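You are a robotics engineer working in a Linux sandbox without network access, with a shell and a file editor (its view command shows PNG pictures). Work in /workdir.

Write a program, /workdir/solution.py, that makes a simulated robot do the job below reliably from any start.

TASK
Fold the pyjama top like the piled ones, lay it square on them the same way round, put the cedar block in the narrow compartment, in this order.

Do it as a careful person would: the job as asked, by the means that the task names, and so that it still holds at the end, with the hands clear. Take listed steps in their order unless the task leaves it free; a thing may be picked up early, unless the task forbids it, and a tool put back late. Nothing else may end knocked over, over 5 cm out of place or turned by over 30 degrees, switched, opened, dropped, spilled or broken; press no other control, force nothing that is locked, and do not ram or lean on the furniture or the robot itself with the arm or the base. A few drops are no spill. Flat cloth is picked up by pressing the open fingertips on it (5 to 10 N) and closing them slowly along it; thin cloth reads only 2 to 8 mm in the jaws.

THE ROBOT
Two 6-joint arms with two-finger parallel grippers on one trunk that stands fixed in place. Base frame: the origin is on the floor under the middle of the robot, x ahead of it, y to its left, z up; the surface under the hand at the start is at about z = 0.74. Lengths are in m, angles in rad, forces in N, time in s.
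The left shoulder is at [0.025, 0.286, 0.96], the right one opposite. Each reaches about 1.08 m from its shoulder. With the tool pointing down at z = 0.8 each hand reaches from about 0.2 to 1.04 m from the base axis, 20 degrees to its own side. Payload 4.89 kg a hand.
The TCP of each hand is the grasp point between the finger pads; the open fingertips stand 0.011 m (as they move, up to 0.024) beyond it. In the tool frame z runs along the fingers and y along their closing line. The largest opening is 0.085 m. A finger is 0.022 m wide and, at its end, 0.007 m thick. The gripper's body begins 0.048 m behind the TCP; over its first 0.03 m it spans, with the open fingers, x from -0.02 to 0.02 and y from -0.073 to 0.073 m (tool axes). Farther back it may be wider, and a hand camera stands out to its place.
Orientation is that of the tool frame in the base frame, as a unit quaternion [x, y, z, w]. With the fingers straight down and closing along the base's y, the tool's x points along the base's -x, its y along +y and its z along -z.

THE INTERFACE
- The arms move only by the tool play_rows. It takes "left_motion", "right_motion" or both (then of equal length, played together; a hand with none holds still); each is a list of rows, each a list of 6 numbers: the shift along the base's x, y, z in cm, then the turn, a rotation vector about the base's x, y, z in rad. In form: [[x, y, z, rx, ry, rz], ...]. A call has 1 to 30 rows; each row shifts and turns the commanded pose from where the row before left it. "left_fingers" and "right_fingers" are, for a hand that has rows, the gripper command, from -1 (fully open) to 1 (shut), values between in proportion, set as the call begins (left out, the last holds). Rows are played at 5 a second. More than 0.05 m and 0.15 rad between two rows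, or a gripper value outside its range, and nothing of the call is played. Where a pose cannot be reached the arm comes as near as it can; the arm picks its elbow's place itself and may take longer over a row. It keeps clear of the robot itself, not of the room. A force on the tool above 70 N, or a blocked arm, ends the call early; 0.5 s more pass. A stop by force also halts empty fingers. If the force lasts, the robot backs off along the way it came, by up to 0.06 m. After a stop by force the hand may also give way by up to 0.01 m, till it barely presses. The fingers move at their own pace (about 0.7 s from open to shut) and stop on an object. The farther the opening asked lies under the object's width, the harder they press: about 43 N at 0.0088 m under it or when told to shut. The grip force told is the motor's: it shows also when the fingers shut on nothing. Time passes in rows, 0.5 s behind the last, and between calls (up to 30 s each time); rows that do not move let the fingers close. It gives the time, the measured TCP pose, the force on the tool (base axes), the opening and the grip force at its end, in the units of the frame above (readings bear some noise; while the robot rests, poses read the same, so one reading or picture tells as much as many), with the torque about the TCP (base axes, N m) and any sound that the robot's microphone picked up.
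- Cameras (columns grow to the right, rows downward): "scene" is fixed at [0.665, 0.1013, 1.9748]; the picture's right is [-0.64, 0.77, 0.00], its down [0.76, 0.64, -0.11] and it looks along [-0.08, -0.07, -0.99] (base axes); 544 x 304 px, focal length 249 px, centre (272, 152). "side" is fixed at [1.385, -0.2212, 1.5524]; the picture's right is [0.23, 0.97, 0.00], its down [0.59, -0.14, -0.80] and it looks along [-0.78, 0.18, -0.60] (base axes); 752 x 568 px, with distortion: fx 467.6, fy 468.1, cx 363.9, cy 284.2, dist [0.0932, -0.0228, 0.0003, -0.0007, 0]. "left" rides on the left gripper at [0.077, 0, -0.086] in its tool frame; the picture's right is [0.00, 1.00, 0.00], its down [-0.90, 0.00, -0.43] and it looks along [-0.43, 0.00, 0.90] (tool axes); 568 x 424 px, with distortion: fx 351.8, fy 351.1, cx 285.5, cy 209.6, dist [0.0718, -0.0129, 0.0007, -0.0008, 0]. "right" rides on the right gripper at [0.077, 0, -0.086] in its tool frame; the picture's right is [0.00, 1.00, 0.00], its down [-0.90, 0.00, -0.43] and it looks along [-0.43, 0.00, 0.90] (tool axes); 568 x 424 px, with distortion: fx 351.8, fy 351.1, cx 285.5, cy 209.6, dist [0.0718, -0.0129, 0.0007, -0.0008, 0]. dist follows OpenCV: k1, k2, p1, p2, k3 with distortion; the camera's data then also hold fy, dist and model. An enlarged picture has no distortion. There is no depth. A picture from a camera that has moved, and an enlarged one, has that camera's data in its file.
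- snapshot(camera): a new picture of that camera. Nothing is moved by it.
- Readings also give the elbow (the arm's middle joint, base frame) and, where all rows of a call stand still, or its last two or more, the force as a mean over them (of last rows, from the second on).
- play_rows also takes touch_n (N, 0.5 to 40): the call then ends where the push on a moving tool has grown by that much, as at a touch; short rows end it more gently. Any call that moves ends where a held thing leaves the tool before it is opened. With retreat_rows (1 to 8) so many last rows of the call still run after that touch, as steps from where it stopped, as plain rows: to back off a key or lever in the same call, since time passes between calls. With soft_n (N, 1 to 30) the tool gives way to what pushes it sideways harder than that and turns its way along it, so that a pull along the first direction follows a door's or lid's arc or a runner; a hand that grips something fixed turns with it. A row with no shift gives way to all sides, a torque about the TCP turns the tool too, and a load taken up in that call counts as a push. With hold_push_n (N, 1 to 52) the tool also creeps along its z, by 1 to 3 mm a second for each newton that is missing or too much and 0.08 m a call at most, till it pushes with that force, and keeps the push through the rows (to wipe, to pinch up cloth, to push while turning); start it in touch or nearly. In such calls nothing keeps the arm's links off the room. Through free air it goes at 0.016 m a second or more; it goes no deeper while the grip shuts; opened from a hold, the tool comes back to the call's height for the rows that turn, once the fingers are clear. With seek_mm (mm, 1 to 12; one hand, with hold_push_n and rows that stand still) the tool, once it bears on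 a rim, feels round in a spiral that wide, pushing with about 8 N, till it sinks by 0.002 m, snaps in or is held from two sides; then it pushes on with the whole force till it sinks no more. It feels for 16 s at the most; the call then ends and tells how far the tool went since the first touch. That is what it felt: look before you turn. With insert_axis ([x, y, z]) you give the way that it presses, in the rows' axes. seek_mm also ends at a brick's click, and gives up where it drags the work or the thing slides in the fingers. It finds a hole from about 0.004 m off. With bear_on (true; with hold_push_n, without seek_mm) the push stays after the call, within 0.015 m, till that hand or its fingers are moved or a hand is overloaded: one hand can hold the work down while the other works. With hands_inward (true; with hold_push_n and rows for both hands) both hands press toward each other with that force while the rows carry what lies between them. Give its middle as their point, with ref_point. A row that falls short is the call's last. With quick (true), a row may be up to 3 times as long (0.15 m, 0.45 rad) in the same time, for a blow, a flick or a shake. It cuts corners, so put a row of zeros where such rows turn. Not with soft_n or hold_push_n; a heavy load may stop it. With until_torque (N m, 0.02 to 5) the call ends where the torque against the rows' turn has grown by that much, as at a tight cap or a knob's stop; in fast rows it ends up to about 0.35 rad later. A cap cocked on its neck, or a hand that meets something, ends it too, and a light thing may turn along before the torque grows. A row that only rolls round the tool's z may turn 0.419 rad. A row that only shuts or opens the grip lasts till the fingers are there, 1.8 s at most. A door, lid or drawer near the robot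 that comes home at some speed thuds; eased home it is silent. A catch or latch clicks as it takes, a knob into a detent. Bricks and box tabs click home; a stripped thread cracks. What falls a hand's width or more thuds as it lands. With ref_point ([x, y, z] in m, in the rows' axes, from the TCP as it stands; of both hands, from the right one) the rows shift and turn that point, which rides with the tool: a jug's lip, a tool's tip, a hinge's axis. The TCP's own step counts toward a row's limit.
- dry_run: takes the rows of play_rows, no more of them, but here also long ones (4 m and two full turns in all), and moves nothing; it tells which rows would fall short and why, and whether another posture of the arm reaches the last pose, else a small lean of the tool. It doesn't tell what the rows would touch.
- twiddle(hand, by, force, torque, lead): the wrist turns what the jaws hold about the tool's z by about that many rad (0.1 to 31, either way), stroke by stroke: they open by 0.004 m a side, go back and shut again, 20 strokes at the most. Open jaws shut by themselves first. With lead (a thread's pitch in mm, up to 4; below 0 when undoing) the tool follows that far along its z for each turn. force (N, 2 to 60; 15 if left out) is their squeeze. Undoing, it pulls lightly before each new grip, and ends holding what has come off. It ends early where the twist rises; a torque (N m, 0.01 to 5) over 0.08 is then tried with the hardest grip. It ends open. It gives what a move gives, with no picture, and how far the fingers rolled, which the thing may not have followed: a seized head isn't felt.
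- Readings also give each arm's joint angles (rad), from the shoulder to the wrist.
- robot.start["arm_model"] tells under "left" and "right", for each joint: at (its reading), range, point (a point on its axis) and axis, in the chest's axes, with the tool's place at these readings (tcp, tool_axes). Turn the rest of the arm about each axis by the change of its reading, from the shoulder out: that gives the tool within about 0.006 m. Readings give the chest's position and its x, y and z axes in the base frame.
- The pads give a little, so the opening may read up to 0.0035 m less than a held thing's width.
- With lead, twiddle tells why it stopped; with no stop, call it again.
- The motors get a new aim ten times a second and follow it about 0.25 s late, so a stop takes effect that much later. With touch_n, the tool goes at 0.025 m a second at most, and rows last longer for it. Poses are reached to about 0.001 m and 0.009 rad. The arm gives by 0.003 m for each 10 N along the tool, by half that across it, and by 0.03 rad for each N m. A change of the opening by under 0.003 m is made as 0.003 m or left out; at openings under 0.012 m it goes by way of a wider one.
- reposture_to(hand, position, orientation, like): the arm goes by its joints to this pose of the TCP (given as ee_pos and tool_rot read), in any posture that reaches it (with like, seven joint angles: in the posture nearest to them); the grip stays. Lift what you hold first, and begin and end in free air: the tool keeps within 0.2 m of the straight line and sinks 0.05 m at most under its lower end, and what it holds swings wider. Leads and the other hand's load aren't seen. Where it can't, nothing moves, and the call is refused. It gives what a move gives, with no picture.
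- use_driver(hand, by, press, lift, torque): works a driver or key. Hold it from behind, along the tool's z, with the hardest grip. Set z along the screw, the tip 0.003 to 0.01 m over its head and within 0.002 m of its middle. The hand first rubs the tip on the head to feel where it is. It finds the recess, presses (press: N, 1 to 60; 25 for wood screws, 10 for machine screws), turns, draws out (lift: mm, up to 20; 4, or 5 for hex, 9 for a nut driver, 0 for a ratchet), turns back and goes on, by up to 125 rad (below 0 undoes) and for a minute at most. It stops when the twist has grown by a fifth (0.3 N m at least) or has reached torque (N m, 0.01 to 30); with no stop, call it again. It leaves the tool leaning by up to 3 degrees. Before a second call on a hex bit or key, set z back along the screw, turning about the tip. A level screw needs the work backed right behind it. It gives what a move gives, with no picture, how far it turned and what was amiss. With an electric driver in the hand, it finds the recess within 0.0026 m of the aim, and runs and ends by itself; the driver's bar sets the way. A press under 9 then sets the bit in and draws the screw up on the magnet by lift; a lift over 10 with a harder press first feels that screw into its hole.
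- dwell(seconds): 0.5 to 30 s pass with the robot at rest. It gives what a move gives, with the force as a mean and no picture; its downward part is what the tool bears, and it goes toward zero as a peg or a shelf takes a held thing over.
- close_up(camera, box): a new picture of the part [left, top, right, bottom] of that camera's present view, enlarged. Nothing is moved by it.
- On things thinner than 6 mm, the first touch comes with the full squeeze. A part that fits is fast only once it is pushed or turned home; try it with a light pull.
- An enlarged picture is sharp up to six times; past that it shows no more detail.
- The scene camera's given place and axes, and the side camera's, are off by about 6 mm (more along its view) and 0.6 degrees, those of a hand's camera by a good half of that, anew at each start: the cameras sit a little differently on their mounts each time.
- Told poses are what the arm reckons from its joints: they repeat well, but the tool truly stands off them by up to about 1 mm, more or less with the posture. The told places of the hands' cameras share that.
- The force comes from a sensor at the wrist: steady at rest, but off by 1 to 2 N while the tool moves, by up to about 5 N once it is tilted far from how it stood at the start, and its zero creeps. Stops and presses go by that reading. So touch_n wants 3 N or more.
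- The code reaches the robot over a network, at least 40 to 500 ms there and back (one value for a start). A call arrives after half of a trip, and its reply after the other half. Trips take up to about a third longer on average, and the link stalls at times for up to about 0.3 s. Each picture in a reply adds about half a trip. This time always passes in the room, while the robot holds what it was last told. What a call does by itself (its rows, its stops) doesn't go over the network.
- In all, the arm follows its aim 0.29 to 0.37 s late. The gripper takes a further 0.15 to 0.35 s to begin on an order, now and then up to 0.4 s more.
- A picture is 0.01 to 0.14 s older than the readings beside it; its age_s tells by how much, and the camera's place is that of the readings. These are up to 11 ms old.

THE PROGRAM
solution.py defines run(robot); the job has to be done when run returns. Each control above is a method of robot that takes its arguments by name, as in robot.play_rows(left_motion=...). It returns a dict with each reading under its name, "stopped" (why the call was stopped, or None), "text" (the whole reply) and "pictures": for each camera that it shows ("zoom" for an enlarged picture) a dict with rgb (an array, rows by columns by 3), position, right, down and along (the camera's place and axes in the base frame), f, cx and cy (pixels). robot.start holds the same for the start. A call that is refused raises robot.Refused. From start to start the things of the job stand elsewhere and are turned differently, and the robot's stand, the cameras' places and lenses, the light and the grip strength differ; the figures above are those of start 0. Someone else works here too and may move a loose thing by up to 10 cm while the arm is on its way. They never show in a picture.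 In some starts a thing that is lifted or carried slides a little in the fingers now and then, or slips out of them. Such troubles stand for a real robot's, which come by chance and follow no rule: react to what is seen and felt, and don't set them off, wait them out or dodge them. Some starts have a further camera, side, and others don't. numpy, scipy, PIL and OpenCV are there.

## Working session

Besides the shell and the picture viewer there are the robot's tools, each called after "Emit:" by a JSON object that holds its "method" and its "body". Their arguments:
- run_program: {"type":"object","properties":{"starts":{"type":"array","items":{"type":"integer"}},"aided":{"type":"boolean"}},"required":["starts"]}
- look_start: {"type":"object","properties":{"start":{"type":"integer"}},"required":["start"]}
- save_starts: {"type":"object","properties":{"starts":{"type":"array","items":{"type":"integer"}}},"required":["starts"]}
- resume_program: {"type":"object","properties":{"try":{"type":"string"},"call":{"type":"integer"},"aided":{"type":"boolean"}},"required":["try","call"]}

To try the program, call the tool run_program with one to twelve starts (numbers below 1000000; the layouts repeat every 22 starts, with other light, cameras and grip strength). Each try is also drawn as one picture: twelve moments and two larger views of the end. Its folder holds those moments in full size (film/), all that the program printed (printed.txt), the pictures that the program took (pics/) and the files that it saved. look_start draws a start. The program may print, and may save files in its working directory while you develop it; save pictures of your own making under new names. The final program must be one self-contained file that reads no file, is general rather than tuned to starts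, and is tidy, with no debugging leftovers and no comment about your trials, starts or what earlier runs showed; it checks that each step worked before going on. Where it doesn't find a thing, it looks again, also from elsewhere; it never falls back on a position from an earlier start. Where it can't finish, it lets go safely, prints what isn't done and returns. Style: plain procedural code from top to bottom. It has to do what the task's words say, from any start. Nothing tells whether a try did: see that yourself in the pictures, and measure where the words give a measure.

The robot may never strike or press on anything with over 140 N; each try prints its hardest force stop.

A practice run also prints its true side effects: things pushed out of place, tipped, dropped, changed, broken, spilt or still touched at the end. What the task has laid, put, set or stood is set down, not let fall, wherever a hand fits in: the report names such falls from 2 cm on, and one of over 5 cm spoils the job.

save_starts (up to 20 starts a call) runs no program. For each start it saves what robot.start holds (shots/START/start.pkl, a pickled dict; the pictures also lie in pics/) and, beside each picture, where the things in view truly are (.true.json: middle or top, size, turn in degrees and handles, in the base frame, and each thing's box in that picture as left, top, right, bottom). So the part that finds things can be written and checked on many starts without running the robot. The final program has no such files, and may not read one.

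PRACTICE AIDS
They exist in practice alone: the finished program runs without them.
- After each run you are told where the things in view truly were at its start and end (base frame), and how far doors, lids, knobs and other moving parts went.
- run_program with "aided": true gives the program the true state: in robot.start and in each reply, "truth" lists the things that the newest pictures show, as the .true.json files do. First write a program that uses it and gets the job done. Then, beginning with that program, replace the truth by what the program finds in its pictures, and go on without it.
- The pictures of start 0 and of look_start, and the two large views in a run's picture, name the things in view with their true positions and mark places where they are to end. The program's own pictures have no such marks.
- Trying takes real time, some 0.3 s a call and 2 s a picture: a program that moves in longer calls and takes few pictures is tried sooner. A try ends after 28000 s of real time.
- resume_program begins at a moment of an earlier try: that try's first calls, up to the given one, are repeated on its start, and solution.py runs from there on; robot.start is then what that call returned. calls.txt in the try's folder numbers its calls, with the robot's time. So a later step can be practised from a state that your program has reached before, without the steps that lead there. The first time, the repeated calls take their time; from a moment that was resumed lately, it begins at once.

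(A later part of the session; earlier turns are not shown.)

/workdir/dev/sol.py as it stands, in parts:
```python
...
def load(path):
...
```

```bash
cd /workdir; cat src/30_cam.py src/40_find.py
```

```text
# ---------------------------------------------------------------- cameras

MAP_CELL = 0.002
MAP_ORIGIN = np.array([0.05, -0.95])
MAP_SHAPE = (660, 950)
# What one open finger hides from its hand's camera, in that camera's normalised coordinates.
FINGER_SHADE = np.array([[0.31, 0.13], [0.47, 0.13], [0.56, 0.18], [0.68, 0.33], [0.9, 0.46],
                         [0.9, 0.7], [0.44, 0.7], [0.29, 0.29]])


def mounted(picture, correction):
    """A hand camera's place and axes (columns: right, down, along) after a correction of its mount."""
    axes = np.stack([picture["right"], picture["down"], picture["along"]], 1)
    return picture["position"] + axes @ correction[:3], axes @ Rotation.from_rotvec(correction[3:]).as_matrix()


def camera_of(picture):
    return mounted(picture, state["mounts"].get(picture["camera"], np.zeros(6)))


def lens_of(picture):
    matrix = np.array([[picture["f"], 0, picture["cx"] - 0.5],
                       [0, picture.get("fy", picture["f"]), picture["cy"] - 0.5], [0, 0, 1.0]])
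    return matrix, np.asarray(picture.get("dist", np.zeros(5)), float)


def project(picture, points):
    """Pixel coordinates of points in the base frame."""
    place, axes = camera_of(picture)
    local = (np.asarray(points, np.float32) - place.astype(np.float32)) @ axes.astype(np.float32)
    depth = np.maximum(local[..., 2], 1e-3)
    x, y = local[..., 0] / depth, local[..., 1] / depth
    matrix, (k1, k2, p1, p2, k3) = lens_of(picture)
    r2 = np.minimum(x * x + y * y, 2.0)
    gain = 1 + r2 * (k1 + r2 * (k2 + r2 * k3))
    x, y = x * gain + 2 * p1 * x * y + p2 * (r2 + 2 * x * x), y * gain + 2 * p2 * x * y + p1 * (r2 + 2 * y * y)
    return np.stack([matrix[0, 0] * x + matrix[0, 2], matrix[1, 1] * y + matrix[1, 2]], -1).astype(np.float32)


def sight_lines(picture, pixels):
    """Unit directions, in the camera's own axes, of the rays through pixels."""
    flat = cv2.undistortPoints(np.asarray(pixels, np.float64).reshape(-1, 1, 2), *lens_of(picture))
    return unit(at_height(flat[:, 0], 1.0))


def tagged(picture, camera):
    """The picture with its camera's name and a mask of the pixels that the robot does not hide."""
    picture = dict(picture, camera=camera)
    height, width = picture["rgb"].shape[:2]
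    place, axes = camera_of(picture)
    pixels = np.stack(np.meshgrid(np.arange(1.5, width, 4), np.arange(1.5, height, 4)), -1)
    rays = sight_lines(picture, pixels) @ axes.T
    hidden = np.zeros(len(rays), bool)
    for hand in set(HANDS) - {camera}:
        centres, radii = arm_spheres(hand, measured_pose(hand)[None])
        offsets = centres[0] - place
        tangent = np.sqrt(np.maximum((offsets ** 2).sum(1) - (radii + 0.012) ** 2, 1e-6))
        hidden |= (rays @ offsets.T > tangent).any(1)
    clear = cv2.resize((~hidden).reshape(pixels.shape[:2]).astype(np.uint8), (width, height))
    for mirror in (1, -1) if camera in HANDS else ():
        shade = FINGER_SHADE * [mirror, 1] * picture["f"] + [picture["cx"], picture["cy"]]
        cv2.fillPoly(clear, [shade.astype(np.int32)], 0)
    picture["clear"] = clear
    return picture


def snapshot(camera):
    return tagged(state["robot"].snapshot(camera=camera)["pictures"][camera], camera)


def view_pose(target, distance, yaw=0.0, slant=0.25):
    """The pose from which a hand's camera has a point in the middle of its unhidden view.

    The line of sight slants from the vertical by that angle, in the direction of the yaw."""
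    ahead = direction(yaw)
    view = np.r_[0, 0, 0, yaw, pointing(ahead, slant - 0.235)]
    camera = np.asarray(target) - distance * np.r_[np.sin(slant) * ahead, -np.cos(slant)]
    view[:3] = camera + orientation(view).apply([-0.077, 0, 0.086 + TIP])
    return view


def map_points():
    return MAP_ORIGIN + MAP_CELL * np.stack(np.indices(MAP_SHAPE), -1)


def map_cells(points):
    return (np.asarray(points) - MAP_ORIGIN) / MAP_CELL


def map_values(image, points):
    cells = np.moveaxis(map_cells(points), -1, 0)
    return ndimage.map_coordinates(image, cells, order=1, mode="nearest", output=float)


def map_polygon(corners):
    mask = np.zeros(MAP_SHAPE, np.uint8)
    cv2.fillPoly(mask, [np.round(16 * map_cells(corners)[:, ::-1]).astype(np.int32)], 1, shift=4)
    return mask > 0


def signed_distance(mask):
    """Distance to the mask's outline in metres: positive inside, negative outside."""
    inside, outside = (cv2.distanceTransform(m.astype(np.uint8), cv2.DIST_L2, cv2.DIST_MASK_PRECISE)
                       for m in (mask, ~mask))
    return MAP_CELL * (inside - outside + np.where(mask, -0.5, 0.5))


def rectified(picture, points):
    """The picture's colours at a grid of points in the base frame, and where it shows them."""
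    pixels = project(picture, points)
    colours = cv2.remap(picture["rgb"], pixels, None, cv2.INTER_LINEAR, borderMode=cv2.BORDER_REPLICATE)
    return colours.astype(np.float32), cv2.remap(picture["clear"], pixels, None, cv2.INTER_NEAREST) > 0


def tints(colours, camera):
    """Redness and yellowness, as log ratios of channels, over those of the table in that camera."""
    logs = np.log(colours + 4.0)
    ratios = np.stack([logs[..., 0] - logs[..., 1], logs[..., 1] - logs[..., 2]], -1)
    return ratios - state["table_tint"].get(camera, 0.0)


def top_view(pictures, z=TABLE_Z + 0.002):
    """The pictures blended into maps of the level z: redness, yellowness, brightness and coverage."""
    points = at_height(map_points(), z).astype(np.float32)
    total, weights = np.zeros(MAP_SHAPE + (3,), np.float32), np.zeros(MAP_SHAPE, np.float32)
    for picture in pictures:
        colours, shown = rectified(picture, points)
        offset = points - camera_of(picture)[0].astype(np.float32)
        steep = offset[..., 2] ** 2 / (offset ** 2).sum(-1)
        inset = cv2.distanceTransform(shown.astype(np.uint8), cv2.DIST_L2, 3)
        weight = np.minimum(inset / 10, 1) * steep ** 8
        green = colours[..., 1] / np.median(picture["rgb"][::4, ::4, 1][picture["clear"][::4, ::4] > 0])
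        total += weight[..., None] * np.dstack([tints(colours, picture["camera"]), green])
        weights += weight
    red, yellow, bright = np.moveaxis(total / np.maximum(weights, 1e-12)[..., None], -1, 0)
    return {"red": red, "yellow": yellow, "bright": bright, "seen": weights > 1e-9}


def calibrate(hand, pictures):
    """Correct the hand camera's mount so that the rays to points seen in several pictures meet."""
    sift = cv2.SIFT_create(nfeatures=900, contrastThreshold=0.012)
    features = []
    for picture in pictures:
        clear = cv2.erode(picture["clear"], np.ones((15, 15), np.uint8))
        keys, descriptors = sift.detectAndCompute(cv2.cvtColor(picture["rgb"], cv2.COLOR_RGB2GRAY), clear)
        if len(keys) > 10:
            features.append((picture, sight_lines(picture, [k.pt for k in keys]), descriptors))
    pairs = []
    for (first, rays_a, a), (second, rays_b, b) in itertools.combinations(features, 2):
        matches = [m for m, n in cv2.BFMatcher().knnMatch(a, b, k=2) if m.distance < 0.8 * n.distance]
        if matches:
            pairs.append((first, second, rays_a[[m.queryIdx for m in matches]], rays_b[[m.trainIdx for m in matches]]))
    if not pairs:
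        return

    def misses(correction):
        gaps = []
        for first, second, rays_a, rays_b in pairs:
            (place_a, axes_a), (place_b, axes_b) = mounted(first, correction), mounted(second, correction)
            gaps.append(unit(np.cross(rays_a @ axes_a.T, rays_b @ axes_b.T)) @ (place_b - place_a))
        return np.concatenate(gaps)

    correction, spread = np.zeros(6), np.repeat([0.003, 0.005], 3)
    for scale in (0.006, 0.003, 0.0015, 0.001, 0.001):
        weight = np.exp(-0.5 * (misses(correction) / (1.5 * scale)) ** 2) / (2 * scale)
        correction = least_squares(lambda c: np.r_[weight * misses(c), c / spread], correction, x_scale=spread).x
    agreeing = int((np.abs(misses(correction)) < 0.0012).sum())
    if agreeing >= 30:
        state["mounts"][hand] = correction
    say(f"{hand} camera: {agreeing} points agree on its mount")
    dbg('mount', hand, correction * 1000, len(misses(correction)), (np.abs(misses(0*correction)) < 0.0012).sum()) #DBG


# ---------------------------------------------------------------- finding the things

def regions(mask, least_area):
    """The mask's connected regions of at least that area, the largest first."""
    count, labels, stats, _ = cv2.connectedComponentsWithStats(mask.astype(np.uint8), connectivity=4)
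    order = 1 + np.argsort(-stats[1:, cv2.CC_STAT_AREA])
    return [labels == k for k in order if stats[k, cv2.CC_STAT_AREA] * MAP_CELL ** 2 >= least_area]


def opened(mask, size):
    kernel = cv2.getStructuringElement(cv2.MORPH_ELLIPSE, (size, size))
    return cv2.morphologyEx(mask.astype(np.uint8), cv2.MORPH_OPEN, kernel) > 0


def mask_points(mask):
    return MAP_ORIGIN + MAP_CELL * np.argwhere(mask)


def bounding_box(points):
    """The smallest rectangle round the points: its frame, x along the long side, and its size."""
    centre, size, degrees = cv2.minAreaRect(np.asarray(points, np.float32))
    angle = np.radians(degrees) + (np.pi / 2 if size[1] > size[0] else 0)
    return np.r_[centre, wrap(angle, np.pi)], np.array(sorted(size, reverse=True))


def box_corners(frame, size, margin=0.0):
    x, y = np.asarray(size) / 2 + margin
    return to_table(frame, rectangle(-x, x, -y, y))


def learn_table_tint(picture):
    """Take the commonest tint in front of the robot as that of the table."""
    grid = np.stack(np.meshgrid(np.arange(0.5, 0.9, 0.004), np.arange(-0.4, 0.4, 0.004)), -1)
    colours, shown = rectified(picture, at_height(grid, TABLE_Z))
    state["table_tint"].pop(picture["camera"], None)
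    values = tints(colours, picture["camera"])[shown]
    plain = values[values[:, 1] < np.percentile(values[:, 1], 30) + 0.12]
    state["table_tint"][picture["camera"]] = np.median(plain, axis=0).astype(np.float32)


def find_things(view):
    """The table and the rough places of the tray, the block and the loose top in a view from above."""
    red, yellow = (cv2.GaussianBlur(view[k], (0, 0), 1.0) for k in ("red", "yellow"))
    bare = opened(view["seen"] & (red < 0.11) & (np.abs(yellow) < 0.25) & (view["bright"] > 0.3), 7)
    tables = regions(bare, 0.2)
    if not tables:
        return {}
    found = {"table": bounding_box(mask_points(tables[0]))}
    on_table = map_polygon(box_corners(*found["table"], -0.006))
    for blob in regions(opened(on_table & view["seen"] & (red + yellow > 0.3), 5), 0.0012):
        area = blob.sum() * MAP_CELL ** 2
        cloth = (yellow[blob] > 0.5).mean()
        wood = (opened(blob & (yellow < 0.45), 9)).sum() * MAP_CELL ** 2
        if area < 0.008 and np.median(red[blob]) > 0.42 and cloth < 0.5:
            found.setdefault("block", bounding_box(mask_points(blob)))
        elif area > 0.04 and wood > 0.008:
            found.setdefault("tray", bounding_box(mask_points(blob)))
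        elif area > 0.012 and cloth > 0.6:
            found.setdefault("top", bounding_box(mask_points(blob)))
    return found


def look_round():
    """Look over the whole table, from more places while something is missing."""
    pictures = []
    for x, y, yaw in ((0.3, 0.3, 0.0), (0.58, 0.33, 0.0), (0.55, 0.2, 0.9), (0.6, 0.5, -0.9), (0.35, 0.55, 0.3)):
        travel({h: pose((x, y * SIDE[h]), 0.46, yaw * SIDE[h]) for h in HANDS}, {h: OPEN for h in HANDS})
        pictures += [snapshot(h) for h in HANDS]
        if len(pictures) < 4:
            continue
        for picture in pictures[2:4]:
            learn_table_tint(picture)
        view = top_view(pictures, TABLE_Z + 0.01)
        found = find_things(view)
        dump('round', pictures); dbg(found); show('round', view, [box_corners(*b) for b in found.values()]) #DBG
        if len(found) == 4:
            state.update(found)
            return
    raise Failed("could not find the " + ", ".join({"table", "tray", "block", "top"} - set(found)))


def nearer_hand(point):
    return min(HANDS, key=lambda h: np.linalg.norm(point[:2] - shoulder(h)[:2]))


def calibrate_cameras():
    """Each hand looks from several sides at the tray or at the top, whichever is on its side."""
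    tray_hand = max(HANDS, key=lambda h: SIDE[h] * (state["tray"][0][1] - state["top"][0][1]))
    targets = {tray_hand: state["tray"][0][:2], OTHER[tray_hand]: state["top"][0][:2]}
    pictures = {h: [] for h in HANDS}
    for turn, distance, slant in ((-1.1, 0.36, 0.3), (-0.4, 0.42, 0.55), (0.2, 0.34, 0.15), (1.1, 0.38, 0.35)):
        travel({h: view_pose(at_height(t, TABLE_Z + 0.03), distance, heading(t - shoulder(h)[:2]) + turn, slant)
                for h, t in targets.items()})
        for hand in HANDS:
            pictures[hand].append(snapshot(hand))
    dump('calib', pictures) #DBG
    for hand in HANDS:
        calibrate(hand, pictures[hand])


def map_free_space():
    free = map_polygon(box_corners(*state["table"]))
    for name, margin in (("tray", 0.0), ("block", 0.01)):
        free &= ~map_polygon(box_corners(*state[name], margin))
    state["room"] = signed_distance(free)


def without_tray(picture):
    """The picture with the tray and its pile marked as hidden."""
    corners = box_corners(*state["tray"], 0.004)
    outline = project(picture, np.vstack([at_height(corners, TABLE_Z + z) for z in (0.0, 0.05)]))
    clear = picture["clear"].copy()
    cv2.fillConvexPoly(clear, cv2.convexHull(np.clip(outline, -5000, 5000).astype(np.int32)), 0)
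    return dict(picture, clear=clear)


def cloth_in(pictures, z=TABLE_Z + 0.003):
    """The loose top in these pictures: its outline as a map, where its print shows, and if it is all in view."""
    view = top_view([without_tray(p) for p in pictures], z)
    on_table = map_polygon(box_corners(*state["table"], -0.002))
    yellow = view["seen"] & on_table & (view["yellow"] > 0.34) & (view["red"] < view["yellow"])
    blobs = regions(opened(yellow, 3), 0.008)
    if not blobs:
        return None
    level = np.median(view["bright"][blobs[0]])
    white = view["seen"] & ~yellow & (view["bright"] > max(1.12 * level, 1.22)) & (view["red"] < 0.25)
    white &= signed_distance(blobs[0]) > -0.025
    solid = ndimage.binary_fill_holes(cv2.morphologyEx((blobs[0] | opened(white, 3)).astype(np.uint8),
                                                       cv2.MORPH_CLOSE, np.ones((3, 3), np.uint8)))
    mask = regions(solid, 0.008)[0]
    depth = cv2.GaussianBlur(signed_distance(mask), (0, 0), 0.8)
    rim = (depth < 0) & (depth > -0.006) & (state["room"] > 0.02)
    points = mask_points(mask)
    contour = max(cv2.findContours(mask.astype(np.uint8), cv2.RETR_EXTERNAL, cv2.CHAIN_APPROX_NONE)[0], key=len)
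    return {"mask": mask, "depth": depth, "points": points, "centre": points.mean(0), "view": view,
            "outline": MAP_ORIGIN + MAP_CELL * contour[:, 0, ::-1], "area": mask.sum() * MAP_CELL ** 2,
            "print": opened(white & mask, 3), "whole": (rim & ~view["seen"]).sum() < 20, "pictures": pictures}


def look_at_top(near):
    """Look with both hands at the loose top, which should lie near that point."""
    pictures = []
    for attempt in range(4):
        goals = {}
        for hand in HANDS:
            spot = np.array([np.clip(near[0] - 0.11 - 0.06 * (attempt % 2), 0.3, 0.72), near[1] + 0.15 * SIDE[hand]])
            if spare_reach(hand, spot, 0.43, 0.12) > 0:
                goals[hand] = pose(spot, 0.43)
        if len(goals) < 2:
            hand = nearer_hand(near)
            turn = heading(near - shoulder(hand)[:2]) + (0.0, 0.6, -0.6, 0.0)[attempt]
            goals = {hand: view_pose(at_height(near, TABLE_Z), 0.56, turn, 0.3)}
        travel(goals, {h: OPEN for h in goals})
        pictures += [snapshot(h) for h in goals]
        cloth = cloth_in(pictures)
        if cloth is None:
            look_round()
            map_free_space()
            near, pictures = state["top"][0][:2], []
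            continue
        dump('top', pictures) #DBG
        if cloth["whole"]:
            break
        near = cloth["centre"]
    if cloth is None:
        raise Failed("the top is not to be seen")
    return cloth
```

```bash
cd /workdir; cat src/50_spread.py src/90_run.py src/95_dbg.py; cat dev/variants.py dev/build.py dev/rv.sh
```

```text
# ---------------------------------------------------------------- the top's shape

# One half of the top lying flat. x runs from the tips of the collar toward the hem, y sideways.
HALF_OUTLINE = np.array([[0.013, 0.0], [0.011, 0.025], [0.0, 0.05], [0.012, 0.064], [0.049, 0.139],
                         [0.128, 0.233], [0.196, 0.169], [0.173, 0.142], [0.41, 0.147], [0.41, 0.0]])
OUTLINE = np.vstack([HALF_OUTLINE[::-1] * [1, -1], HALF_OUTLINE[1:-1]])
SHOULDERS = along_line(np.vstack([HALF_OUTLINE[4:0:-1] * [1, -1], HALF_OUTLINE[:5]]), 0.006)
LENGTH = HALF_OUTLINE[-1, 0]


def fit_line(cloth, line, frame, scale=0.004):
    """Shift and turn the frame until the line given in it lies on the cloth's outline."""
    return least_squares(lambda f: map_values(cloth["depth"], to_table(f, line)), frame, loss="cauchy",
                         f_scale=scale, x_scale=[0.01, 0.01, 0.07], diff_step=None, max_nfev=30).x


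def find_shoulders(cloth):
    """The top's frame as its collar and shoulders show it, and their mean distance from the outline."""
    outline = along_line(cloth["outline"], 0.006, closed=True)
    chest = np.array([[x, y] for x in (0.07, 0.11, 0.15) for y in (-0.08, 0, 0.08)])

    def misfit(frame):
        edge = np.minimum(np.abs(map_values(cloth["depth"], to_table(frame, SHOULDERS))), 0.015).mean()
        return edge + np.clip(0.01 - map_values(cloth["depth"], to_table(frame, chest)), 0, 0.03).mean()

    guesses = []
    for a, b in zip(np.roll(outline, 8, 0), np.roll(outline, -8, 0)):
        guesses += [np.r_[(a + b) / 2, heading(b - a) + turn] for turn in (np.pi / 2, -np.pi / 2)]
    frame = min((fit_line(cloth, SHOULDERS, g) for g in sorted(guesses, key=misfit)[:12]), key=misfit)
    return frame, misfit(frame)


def shows_front(cloth, frame):
    chest = map_polygon(to_table(frame, rectangle(0.08, 0.26, -0.07, 0.07)))
    return (cloth["print"] & chest).sum() * MAP_CELL ** 2 > 0.0002


# ---------------------------------------------------------------- taking hold of cloth

PINCH = 0.032           # the opening with which the fingertips are set on cloth


def grip_near(cloth, point, closing=None):
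    """The place nearest to a point at which both fingertips rest on cloth, and their closing direction."""
    pads = np.array([[s * (PINCH / 2 + d), w] for s in (-1, 1) for d in (0.0, 0.006) for w in (-0.008, 0, 0.008)])
    places = cloth["points"][np.linalg.norm(cloth["points"] - point, axis=1) < 0.07]
    best = None
    for angle in np.arange(0, np.pi, np.pi / 12) if closing is None else [closing]:
        cover = np.clip(map_values(cloth["depth"], places[:, None] + to_table([0, 0, angle], pads)), -0.01, 0.002)
        cost = np.linalg.norm(places - point, axis=1) - 6 * cover.mean(1)
        if len(cost) and (best is None or cost.min() < best[0]):
            best = cost.min(), places[cost.argmin()], angle
    if best is None:
        raise Failed("no cloth where it was expected")
    return best[1:]


def yaws_for(closing):
    """The yaws at which the fingers close along that direction."""
    yaw = wrap(closing - np.pi / 2, np.pi)
    return [yaw, yaw - np.copysign(np.pi, yaw)]


def pinch(grips):
    """Press the open fingertips on the cloth at these poses and close them."""
    hands = list(grips)
    travel({h: g + [0, 0, 0.11, 0, 0, 0] for h, g in grips.items()}, {h: PINCH for h in hands})
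    move({h: [g + [0, 0, 0.007, 0, 0, 0]] for h, g in grips.items()}, step=0.04)
    hold_still(hands, 3, {h: 0.0 for h in hands}, hold_push_n=7)
    dbg('pinch', {h: (measured_pose(h), opening(h), state['reading'][h + '_contact_force']) for h in hands}) #DBG
    if not all(holds_cloth(h) for h in hands):
        raise Failed("the fingers closed on nothing")


def let_go(hands, width=PINCH):
    hold_still(hands, 1, {h: width for h in hands})
    move({h: [shifted(h, z=0.1)] for h in hands})


def put_down():
    """Lower whatever cloth the hands still hold to the free table and let it go."""
    holding = [h for h in HANDS if holds_cloth(h) and opening(h) < 0.02]
    low = {h: measured_pose(h) for h in holding}
    for hand in holding:
        low[hand][2] = TABLE_Z + 0.03
    if holding:
        move({h: [p] for h, p in low.items()})
    down = [h for h in HANDS if measured_pose(h)[2] < TABLE_Z + 0.1]
    if down:
        let_go(down)


def pull_taut(most):
    """Draw the hands apart until the cloth between them pulls, by that much at most."""
    apart = unit(measured_pose("left")[:2] - measured_pose("right")[:2])
    move({h: [shifted(h, *(SIDE[h] * apart * most / 2))] for h in HANDS}, step=0.005, touch_n=3)
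    span = np.linalg.norm(measured_pose("left")[:2] - measured_pose("right")[:2])
    dbg('taut', span, [opening(h) for h in HANDS]) #DBG
    return span


def places_for(footprint, reaches, near):
    """Frames on the table, best first, in which a footprint has room and the hands can do their part.

    Each reach is (hand or None for either, point in the frame, height, greatest lean)."""
    grid = np.array(list(itertools.product(np.arange(0.2, 1.1, 0.025), np.arange(-0.6, 0.61, 0.025))))
    edge = along_line(footprint, 0.04, closed=True)
    frames, scores = [], []
    for angle in np.arange(-np.pi, np.pi, np.pi / 12):
        room = map_values(state["room"], grid[:, None] + to_table([0, 0, angle], edge)).min(1)
        spare = np.min([np.max([spare_reach(h, grid + to_table([0, 0, angle], point), height, lean)
                                for h in ([hand] if hand else HANDS)], 0) for hand, point, height, lean in reaches], 0)
        score = np.minimum(room, 0.06) + 3 * np.minimum(room - 0.01, 0) + np.minimum(spare, 0.04)
        scores.append(score + 3 * np.minimum(spare, 0) - 0.03 * np.linalg.norm(grid - near, axis=1))
        frames.append(at_height(grid, angle))
    return np.vstack(frames), np.concatenate(scores)


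# ---------------------------------------------------------------- spreading the top

def draw_out(cloth, end):
    """Hang the top from one end and lay it down lengthwise. Returns where that end and the other lie."""
    spot, closing = grip_near(cloth, end)
    hand = nearer_hand(spot)
    frames, scores = places_for(rectangle(-0.3, 0.28, -0.13, 0.13),
                                [(hand, (-0.29, 0), 0.55, 0.6), (hand, (0.25, 0), 0, 0.0),
                                 (OTHER[hand], (-0.27, 0), 0, 0.0), (hand, (-0.25, 0), 0, 0.0)], spot)
    frame = frames[np.argmax(scores - 0.02 * np.abs(np.cos(frames[:, 2])))]
    start, finish = to_table(frame, [(-0.29, 0), (0.25, 0)])
    yaw = min(yaws_for(closing), key=lambda y: abs(y - heading(spot - shoulder(hand)[:2])))
    last_yaw = yaws_for(frame[2] + np.pi / 2)[0]
    travel({hand: pose(spot, 0.2, yaw), OTHER[hand]: rest_pose(OTHER[hand])})
    pinch({hand: pose(spot, 0, yaw)})
    lifted = spot + 0.5 * (cloth["centre"] - spot)
    move({hand: [pose(lifted, 0.3, yaw), pose(start, 0.55, last_yaw)]})
    hold_still([hand], 2)
    dsnap('hang1') #DBG
    move({hand: [pose(start, 0.5, last_yaw), pose(finish, 0.012, last_yaw)]})
    let_go([hand])
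    return finish, start


def two_hand_grips(spots, closings, plan):
    """Share two spots between the hands and choose their yaws so that a plan is easiest to carry out.

    plan(grips, order) gives each hand's further waypoints; order tells which spot each hand has."""
    best = None
    for order in ({"left": 0, "right": 1}, {"left": 1, "right": 0}):
        spare = min(spare_reach(h, spots[k], 0, 0.5) for h, k in order.items())
        for yaws in itertools.product(*(yaws_for(closings[order[h]]) for h in HANDS)):
            grips = {h: pose(spots[order[h]], 0, yaw) for h, yaw in zip(HANDS, yaws)}
            if spare < 0 or ease({h: g[None] for h, g in grips.items()}) < 0.005:
                continue
            further, merit = plan(grips, order)
            score = min(ease({h: np.vstack([grips[h], further[h]]) for h in HANDS}), 0.04)
            score += merit - 0.002 * np.abs(yaws).sum() + 5 * min(score, 0)
            if best is None or score > best[0]:
                best = score, grips, further
    if best is None:
        raise Failed("the two spots cannot be held at once")
    return best[1:]


def lift_and_lay(spots, closings, span, depth, places):
    """Hang the top between two spots, pull it taut and lay it down with the held edge leading.

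    places(order) gives the frame to lay it in: x runs from the held edge back along the cloth."""
    def plan(grips, order):
        frame, merit, sides = places(order)
        line = heading(grips["left"][:2] - grips["right"][:2])
        turn = wrap(frame[2] + sides * np.pi / 2) - line
        slack = min(np.linalg.norm(spots[0] - spots[1]), span - 0.02)
        further = {}
        for hand, grip in grips.items():
            y = sides * SIDE[hand] / 2
            further[hand] = np.array([pose(grip[:2], 0.15, grip[3]),
                                      pose(to_table(frame, (depth, y * slack)), depth + 0.04, grip[3] + turn),
                                      pose(to_table(frame, (depth + 0.02, y * span)), depth - 0.01, grip[3] + turn),
                                      pose(to_table(frame, (0, y * span)), 0.01, grip[3] + turn)])
        return further, merit - 0.01 * abs(turn)

    grips, further = two_hand_grips(spots, closings, plan)
    pinch(grips)
    move({h: further[h][:2] for h in HANDS})
    taut = pull_taut(span + 0.04 - np.linalg.norm(further["left"][1, :2] - further["right"][1, :2]))
    dsnap('hang2') #DBG
    apart = unit(further["left"][3, :2] - further["right"][3, :2])
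    for hand in HANDS:
        further[hand][2:, :2] += SIDE[hand] * apart * (taut - 0.008 - span) / 2
    move({h: further[h][2:] for h in HANDS})
    let_go(HANDS)
    return np.mean([further[h][2:, :2] for h in HANDS], axis=(0, 1))


def spread_between_ends(cloth, ends):
    """Hold the top by two opposite ends and lay it down doubled along the line between them."""
    spots, closings = zip(*(grip_near(cloth, end) for end in ends))
    options = []
    for sides in (1, -1):
        reaches = [(h, (x, 0.25 * sides * SIDE[h]), z, lean) for h in HANDS
                   for x, z, lean in ((0, 0, 0.2), (0.31, 0.35, 0.6))]
        reaches += [(h, (0.2, 0.05 * sides * SIDE[OTHER[h]]), 0, 0.0) for h in HANDS]
        frames, scores = places_for(rectangle(-0.06, 0.31, -0.28, 0.28), reaches, cloth["centre"])
        scores += 0.02 * sides * np.cos(frames[:, 2])
        options.append((frames[scores.argmax()], scores.max(), sides))
    best = max(options, key=lambda option: option[1])
    return lift_and_lay(spots, closings, 0.49, 0.31, lambda order: best)


def spread_by_shoulders(cloth, frame):
    """Hang the top by its shoulders and lay it out front down."""
    x, y, slant = VAR['shoulder']
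    grips = [grip_near(cloth, to_table(frame, (x, s * y)), frame[2] + s * slant) for s in (1, -1)]
    spots, closings = zip(*grips)
    flip = -1 if shows_front(cloth, frame) else 1
    options = {}
    for sides in (1, -1):
        reaches = [(h, (x, 0.14 * sides * SIDE[h]), z, lean) for h in HANDS
                   for x, z, lean in ((0, 0, 0.3), (0.39, 0.43, 0.7), (0.37, 0, 0.3))]
        reaches += [(h, (0.2, 0), 0, 0.0) for h in HANDS]
        frames, scores = places_for(rectangle(-0.06, 0.39, -0.24, 0.24), reaches, cloth["centre"])
        scores += 0.02 * sides * np.cos(frames[:, 2]) + 0.3 * np.minimum(sides * np.cos(frames[:, 2]) - 0.4, 0)
        options[sides] = (frames[scores.argmax()], scores.max(), sides)
    dbg('options', options, flip) #DBG
    span = np.linalg.norm(spots[0] - spots[1])
    return lift_and_lay(spots, closings, span, 0.39, lambda order: options[flip * (1 if order["left"] == 0 else -1)])


def farthest_ends(cloth):
    """The two points of the outline that lie farthest apart."""
    hull = cv2.convexHull(cloth["outline"].astype(np.float32))[:, 0].astype(float)
    gaps = np.linalg.norm(hull[:, None] - hull, axis=-1)
    return hull[list(np.unravel_index(gaps.argmax(), gaps.shape))]


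def spread_top():
    near, held = state["top"][0][:2], None
    for attempt in range(7):
        cloth = look_at_top(near)
        frame, misfit = find_shoulders(cloth)
        ends = farthest_ends(cloth)
        length = np.linalg.norm(ends[0] - ends[1])
        say(f"top: {length:.2f} m long, {cloth['area']:.3f} m2, shoulders off by {1000 * misfit:.1f} mm")
        show('top', cloth['view'], [to_table(frame, OUTLINE)], cloth) #DBG
        if state.get('done'): return
        near = cloth["centre"]
        try:
            if misfit < 0.003:
                near, held = spread_by_shoulders(cloth, frame), None
                state['done'] = True
            elif held is not None and length > 0.46:
                near, held = spread_between_ends(cloth, ends), None
            else:
                end = ends[np.argmax(np.linalg.norm(ends - (held if held is not None else (0.5, 0)), axis=1) * (1 if held is not None else -1))]
                held, tail = draw_out(cloth, end)
                near = (held + tail) / 2
        except Failed as trouble:
            say(f"again: {trouble}")
            put_down()


def run(robot):
    state.clear()
    state.update(robot=robot, reading=robot.start, mounts={}, table_tint={})
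    dinit() #DBG
    look_round()
    calibrate_cameras()
    map_free_space()
    spread_top()

import os, pickle, time, re
np.set_printoptions(precision=4, suppress=True, linewidth=250, legacy='1.25')
VAR = {}
D = {'n': 0, 't0': time.time()}
def dinit():
    m = re.search(r'start(\d+)', os.getcwd()); D['start'] = int(m.group(1)) if m else -1
    exec(open('/workdir/dev/variants.py').read(), globals())
def dbg(*a):
    print('[%4.0f %5.1f]' % (time.time() - D['t0'], state['reading']['time']), *a, file=open('log.txt', 'a') if 'start' in D else None)
say = dbg
def dump(name, obj):
    if 'start' not in D: return
    D['n'] += 1
    def pack(o):
        if isinstance(o, dict) and 'rgb' in o:
            return dict(o, rgb=cv2.imencode('.png', o['rgb'])[1].tobytes(), clear=cv2.imencode('.png', o['clear'])[1].tobytes())
        if isinstance(o, dict): return {k: pack(v) for k, v in o.items()}
        if isinstance(o, (list, tuple)): return [pack(v) for v in o]
        return o
    st = {k: v for k, v in state.items() if k not in ('robot', 'room', 'reading')}
    st['reading'] = {k: v for k, v in state['reading'].items() if k != 'pictures'}
    pickle.dump((pack(obj), pack(st)), open('d%02d_%s.pkl' % (D['n'], name), 'wb'))
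def load(path):
    def unpack(o):
        if isinstance(o, dict) and 'rgb' in o:
            return dict(o, rgb=cv2.imdecode(np.frombuffer(o['rgb'], np.uint8), 1), clear=cv2.imdecode(np.frombuffer(o['clear'], np.uint8), 0))
        if isinstance(o, dict): return {k: unpack(v) for k, v in o.items()}
        if isinstance(o, list): return [unpack(v) for v in o]
        return o
    obj, st = pickle.load(open(path, 'rb')); state.update(unpack(st))
    if 'table' in state: map_free_space()
    return unpack(obj)
def render(view, lines=(), cloth=None, half=0.33):
    g = view['bright'] * 135; im = np.dstack([g * np.exp(-view['yellow']), g, g * np.exp(view['red'] - 0.1)])
    im = np.clip(im * view['seen'][..., None], 0, 255).astype(np.uint8)
    if cloth is not None: im[cloth['print']] = (255, 0, 255)
    im = cv2.resize(im, None, fx=2, fy=2, interpolation=cv2.INTER_CUBIC)
    for l in lines: cv2.polylines(im, [np.round(map_cells(l)[:, ::-1] * 2 + 0.5).astype(np.int32)], True, (0, 0, 255), 1)
    if cloth is not None:
        c = (map_cells((cloth['points'].min(0) + cloth['points'].max(0)) / 2) * 2).astype(int); n = int(half * 1000)
        im = np.pad(im, ((n, n), (n, n), (0, 0)))[c[0]:c[0] + 2 * n, c[1]:c[1] + 2 * n]
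    return im
def show(name, view, lines=(), cloth=None, half=0.33):
    if 'start' in D: cv2.imwrite('v%02d_%s.jpg' % (D['n'], name), render(view, lines, cloth, half))
def dsnap(name):
    if not VAR.get('snaps', True): return
    D['n'] += 1
    try:
        p = dict(state['robot'].start['pictures']['side'], camera='side')
    except KeyError: return
    uv = project(p, np.array([measured_pose(h)[:3] for h in HANDS if opening(h) < 0.06] or [[0.6, 0, 0.8]]))
    z = max([measured_pose(h)[2] for h in HANDS if opening(h) < 0.06] or [0.8])
    c = uv.mean(0); r = 90 + 250 * (z - 0.74); c[1] += r * 0.4 * (z > 0.85); H, W = p['rgb'].shape[:2]
    box = [max(0, c[0] - r * 1.3), max(0, c[1] - r), min(W, c[0] + r * 1.3), min(H, c[1] + r)]
    try: rgb = state['robot'].close_up(camera='side', box=[float(b) for b in box])['pictures']['zoom']['rgb']
    except Exception as e: return dbg('dsnap', e)
    cv2.imwrite('v%02d_%s.jpg' % (D['n'], name), rgb[:, :, ::-1])
VAR['shoulder']=[(0.055,0.125,1.1),(0.06,0.125,-0.45),(0.075,0.15,0.9),(0.08,0.15,-0.7),(0.10,0.18,0.85),(0.04,0.10,1.1)][D['start']%6]
import glob, sys
final = len(sys.argv) > 1 and sys.argv[1] == 'final'
text = ''.join(open(f).read() for f in sorted(glob.glob('/workdir/src/*.py')) if not (final and 'dbg' in f))
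if final: text = ''.join(l for l in text.splitlines(True) if not l.rstrip().endswith('#DBG'))
compile(text, 'solution.py', 'exec')
open('/workdir/solution.py' if len(sys.argv) < 2 or final else sys.argv[1], 'w').write(text)
if not final: open('/workdir/dev/sol.py', 'w').write(text)
#!/bin/bash
# usage: rv.sh RUN COLS WIDTH PATTERN starts...
r=$1; c=$2; w=$3; p=$4; shift 4
python3 - "$r" "$c" "$w" "$p" "$@" <<'P'
import sys,glob,cv2,numpy as np,re
r,c,w,p,*ss=sys.argv[1:]; c=int(c); w=int(w); rows=[]
ds=[f'/workdir/runs/{r}_start{s}' for s in ss] or sorted(glob.glob(f'/workdir/runs/{r}_*'),key=lambda d:int(re.search(r'start(\d+)',d).group(1)))
tiles=[]
for d in ds:
    fs=[f for f in sorted(glob.glob(d+'/v*.jpg')) if re.search(p.split('@')[0],f.split('/')[-1])]
    if '@' in p: fs=eval('fs['+p.split('@')[1]+']')
    for f in fs:
        im=cv2.imread(f); s=w/max(im.shape[:2]); im=cv2.resize(im,None,fx=s,fy=s,interpolation=cv2.INTER_AREA)
        t=np.zeros((w,w,3),np.uint8); t[:im.shape[0],:im.shape[1]]=im[:w,:w]
        cv2.putText(t,d.split('start')[-1]+' '+f.split('/')[-1][1:-4],(2,13),0,0.45,(255,255,255),1); tiles.append(t)
    if '@' not in p:
        while len(tiles)%c: tiles.append(np.zeros((w,w,3),np.uint8))
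while len(tiles)%c: tiles.append(np.zeros((w,w,3),np.uint8))
cv2.imwrite('/tmp/m.png',np.vstack([np.hstack(tiles[i:i+c]) for i in range(0,len(tiles),c)]))
P
```

```bash
cd /workdir; ls runs/006_start2; cat runs/006_start2/log.txt | cut -c1-260 | tail -30; cat runs/006_start5/log.txt | cut -c1-330 | tail -30; head -c 2500 shots/0/*.true.json | head -80
```

```text
calls.txt
d01_round.pkl
d02_calib.pkl
d03_top.pkl
d05_top.pkl
d07_top.pkl
d08_top.pkl
d10_top.pkl
d12_top.pkl
d14_top.pkl
film
film.png
log.txt
pics
printed.txt
solution.py
v01_round.jpg
v03_top.jpg
v04_hang1.jpg
v05_top.jpg
v06_hang2.jpg
v08_top.jpg
v09_hang1.jpg
v10_top.jpg
v11_hang2.jpg
v12_top.jpg
v13_hang2.jpg
v14_top.jpg
[   9   5.9] {'table': (array([ 0.643 , -0.018 , -1.5708]), array([1.22 , 0.766])), 'tray': (array([0.779 , 0.3381, 0.1077]), array([0.3443, 0.2265])), 'top': (array([ 0.6345, -0.4896, -0.5962]), array([0.2234, 0.1748])), 'block': (array([0.8716, 0.5489, 0.436
[  25  19.6] left camera: 357 points agree on its mount
[  25  19.6] mount left [-1.0577 -2.3504  1.2427  0.094  -0.929  -1.4368] 581 152
[  26  19.6] right camera: 148 points agree on its mount
[  26  19.6] mount right [ 1.1596 -1.2687 -0.5885  0.6031  3.1884  0.0686] 332 41
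[  31  24.0] top: 0.24 m long, 0.028 m2, shoulders off by 11.2 mm
[  82  38.2] pinch {'right': (array([ 0.5247, -0.5015,  0.7422,  1.049 , -0.0025, -0.0037]), 0.0028, [0.1, 1.0, 7.2])}
[ 173  58.5] top: 0.47 m long, 0.062 m2, shoulders off by 5.2 mm
[ 222  70.7] pinch {'left': (array([ 0.4912, -0.0859,  0.7414, -1.3026,  0.0036, -0.0052]), 0.002, [-1.0, 0.8, 6.7]), 'right': (array([ 0.5243, -0.5203,  0.7416,  0.7885, -0.0048, -0.0042]), 0.004, [-0.9, 0.0, 6.2])}
[ 253  78.0] taut 0.5104567292878169 [0.002, 0.002]
[ 305  91.5] top: 0.49 m long, 0.084 m2, shoulders off by 5.2 mm
[ 334 104.0] pinch {'right': (array([ 0.3941, -0.0055,  0.7395,  1.8374, -0.0028, -0.0004]), 0.002, [-1.1, -0.5, 5.1])}
[ 434 126.3] top: 0.49 m long, 0.055 m2, shoulders off by 4.8 mm
[ 494 137.9] pinch {'left': (array([ 0.48  ,  0.0916,  0.7417,  0.002 ,  0.    , -0.004 ]), 0.0032, [0.2, -0.7, 7.0]), 'right': (array([ 0.4345, -0.3518,  0.7417,  0.2606,  0.0033, -0.0097]), 0.0048, [-0.7, -0.3, 6.8])}
[ 535 143.9] taut 0.5073160506595906 [0.0028, 0.0024]
[ 586 153.5] top: 0.51 m long, 0.092 m2, shoulders off by 2.5 mm
[ 586 153.5] options {1: (array([ 0.5  , -0.125,  0.   ]), 0.11846740244576293, 1), -1: (array([ 0.725 , -0.125 , -3.1416]), 0.1147577859427479, -1)} 1
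[ 646 165.8] pinch {'left': (array([ 0.4962,  0.0611,  0.7419,  1.3882,  0.0028, -0.0003]), 0.004, [-0.2, 0.6, 7.5]), 'right': (array([ 0.6926, -0.1661,  0.7404,  0.044 ,  0.0001, -0.006 ]), 0.0036, [1.0, -0.1, 6.8])}
[ 687 172.1] taut 0.3409024222246816 [0.0036, 0.0032]
[ 741 182.6] top: 0.50 m long, 0.134 m2, shoulders off by 3.8 mm
[   8   5.5] {'table': (array([ 0.597 ,  0.081 , -1.5708]), array([1.21, 0.77])), 'tray': (array([0.7743, 0.4426, 0.05  ]), array([0.3437, 0.2266])), 'top': (array([ 0.5429, -0.4037, -0.8067]), array([0.2275, 0.1729])), 'block': (array([ 0.7716,  0.6279, -0.9505]), array([0.0765, 0.0537]))}
[  23  17.9] left camera: 265 points agree on its mount
[  23  17.9] mount left [-2.8807 -0.917  -0.8925  2.3484  0.3531  0.6896] 499 59
[  24  17.9] right camera: 203 points agree on its mount
[  24  17.9] mount right [-0.0525 -0.2298  1.1065  3.1699 -0.689  -2.4853] 384 181
[  33  24.0] top: 0.24 m long, 0.026 m2, shoulders off by 13.8 mm
[  64  36.2] pinch {'right': (array([ 0.4327, -0.3937,  0.7426,  0.7796, -0.0029, -0.0034]), 0.0016, [-0.5, 0.0, 6.3])}
[ 160  55.1] top: 0.46 m long, 0.057 m2, shoulders off by 4.6 mm
[ 181  65.1] pinch {'left': (array([ 0.4165,  0.0034,  0.7402, -1.3142, -0.0032,  0.0024]), 0.0023, [-0.5, 1.2, 5.7])}
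[ 251  82.3] top: 0.51 m long, 0.066 m2, shoulders off by 6.1 mm
[ 298  94.6] pinch {'left': (array([ 0.2998,  0.1918,  0.7402, -1.568 ,  0.0028, -0.0057]), 0.0039, [-0.7, 0.3, 6.6]), 'right': (array([ 0.437 , -0.2553,  0.7417, -0.2586,  0.0032, -0.0065]), 0.0035, [0.1, -2.3, 8.0])}
[ 332 101.1] taut 0.5285531030017673 [0.002, 0.0035]
[ 371 111.6] top: 0.52 m long, 0.097 m2, shoulders off by 1.9 mm
[ 372 111.6] options {1: (array([0.475, 0.   , 0.   ]), 0.11961477509838812, 1), -1: (array([ 0.675 ,  0.    , -3.1416]), 0.11432824692573247, -1)} 1
[ 395 120.8] pinch {'left': (array([ 0.516 ,  0.1672,  0.7395, -2.106 , -0.0017, -0.001 ]), 0.0, [-0.8, 1.2, 8.2]), 'right': (array([ 0.6222, -0.    ,  0.7399,  0.094 , -0.004 , -0.0002]), 0.0, [-0.2, -1.6, 6.6])}
[ 395 120.8] again: the fingers closed on nothing
[ 425 128.6] top: 0.52 m long, 0.098 m2, shoulders off by 1.9 mm
[ 425 128.6] options {1: (array([0.5, 0. , 0. ]), 0.11957892321934639, 1), -1: (array([ 0.675 ,  0.    , -3.1416]), 0.1143771026177147, -1)} 1
[ 443 136.0] pinch {'left': (array([ 0.5204,  0.1658,  0.7412,  1.0294, -0.0008, -0.0027]), 0.0, [0.4, -0.1, 0.5]), 'right': (array([ 0.6269, -0.0039,  0.7401,  0.086 , -0.0017, -0.0081]), 0.0, [-0.2, -1.1, 3.8])}
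[ 443 136.0] again: the fingers closed on nothing
[ 465 142.1] top: 0.52 m long, 0.098 m2, shoulders off by 1.7 mm
[ 466 142.1] options {1: (array([0.5, 0. , 0. ]), 0.1195799115359079, 1), -1: (array([ 0.675 ,  0.    , -3.1416]), 0.11437878483124861, -1)} 1
[ 482 151.0] pinch {'left': (array([ 0.5196,  0.1662,  0.7414, -2.1177,  0.0017,  0.001 ]), 0.0, [0.3, 0.2, 0.4]), 'right': (array([ 0.6234, -0.0036,  0.7409,  0.082 , -0.002 , -0.0001]), 0.0, [0.3, -0.5, 1.7])}
[ 482 151.0] again: the fingers closed on nothing
[ 503 158.3] top: 0.52 m long, 0.097 m2, shoulders off by 1.6 mm
[ 503 158.3] options {1: (array([0.475, 0.   , 0.   ]), 0.1195756225184601, 1), -1: (array([ 0.675 ,  0.    , -3.1416]), 0.11436950414516095, -1)} 1
[ 524 167.4] pinch {'left': (array([ 0.5206,  0.1659,  0.7408, -2.1132, -0.001 ,  0.0017]), 0.0, [0.4, 0.5, 0.9]), 'right': (array([ 0.624 , -0.0038,  0.7399,  0.082 , -0.0018, -0.0041]), 0.0, [-0.3, -1.0, 5.3])}
[ 524 167.4] again: the fingers closed on nothinghead: cannot open 'shots/0/*.true.json' for reading: No such file or directory
```

View /workdir/runs/006_start2/v14_top.jpg

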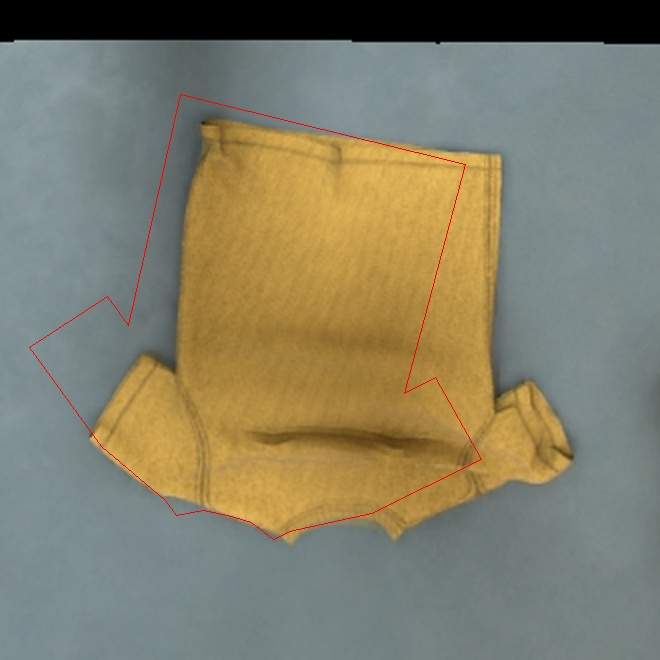

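View /workdir/start0/pics/000_side.png

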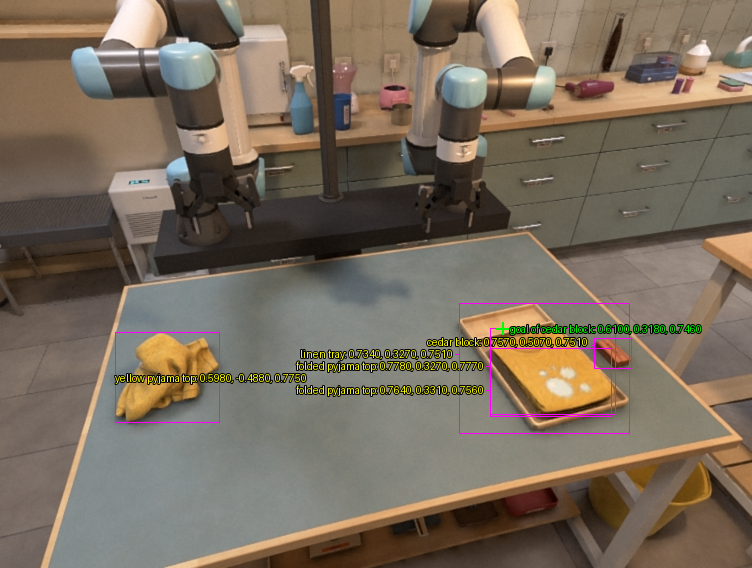

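```bash
cd /workdir; ls shots/0 shots/0/pics; python3 - <<'P'
import json,glob
f=sorted(glob.glob('shots/0/**/*.true.json',recursive=True))
print(f)
for t in json.load(open([x for x in f if 'side' in x][0])): print(t)
P
cat runs/006_start2/printed.txt | tail -20; sed -n 1,12p runs/006_start5/calls.txt | cut -c1-200; ls runs/006_start2/pics | head -30; du -sh runs; df -h /workdir | tail -1
```

```text
shots/0:
pics
start.pkl

shots/0/pics:
000_left.json
000_left.png
000_left.true.json
000_right.json
000_right.png
000_right.true.json
000_scene.json
000_scene.png
000_scene.true.json
000_side.json
000_side.png
000_side.true.json
['shots/0/pics/000_left.true.json', 'shots/0/pics/000_right.true.json', 'shots/0/pics/000_scene.true.json', 'shots/0/pics/000_side.true.json']
time_s
things
1 2.6 s play_rows
2 2.8 s snapshot
3 3.1 s snapshot
4 5.5 s play_rows
5 5.7 s snapshot
6 6.0 s snapshot
7 9.4 s play_rows
8 9.7 s snapshot
9 10.0 s snapshot
10 12.1 s play_rows
11 12.3 s snapshot
12 12.7 s snapshot
000_left.json
000_left.png
000_right.json
000_right.png
000_scene.json
000_scene.png
000_side.json
000_side.png
002_left.json
002_left.png
003_right.json
003_right.png
006_left.json
006_left.png
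007_right.json
007_right.png
009_left.json
009_left.png
010_right.json
010_right.png
013_left.json
013_left.png
014_right.json
014_right.png
016_left.json
016_left.png
017_right.json
017_right.png
020_left.json
020_left.png
314M	runs
/dev/vda        252G  1.8G   80G   3% /
```

```bash
cd /workdir; python3 - <<'P'
import sys; sys.path.insert(0,'dev')
from sol import *
pics=load('runs/006_start2/d02_calib.pkl')
ims=[p['rgb'][:,:,::-1] for p in pics['left']]
cv2.imwrite('/tmp/m.png',np.vstack([np.hstack(ims[:2]),np.hstack(ims[2:])]))
P
```

```text
(no output)
```

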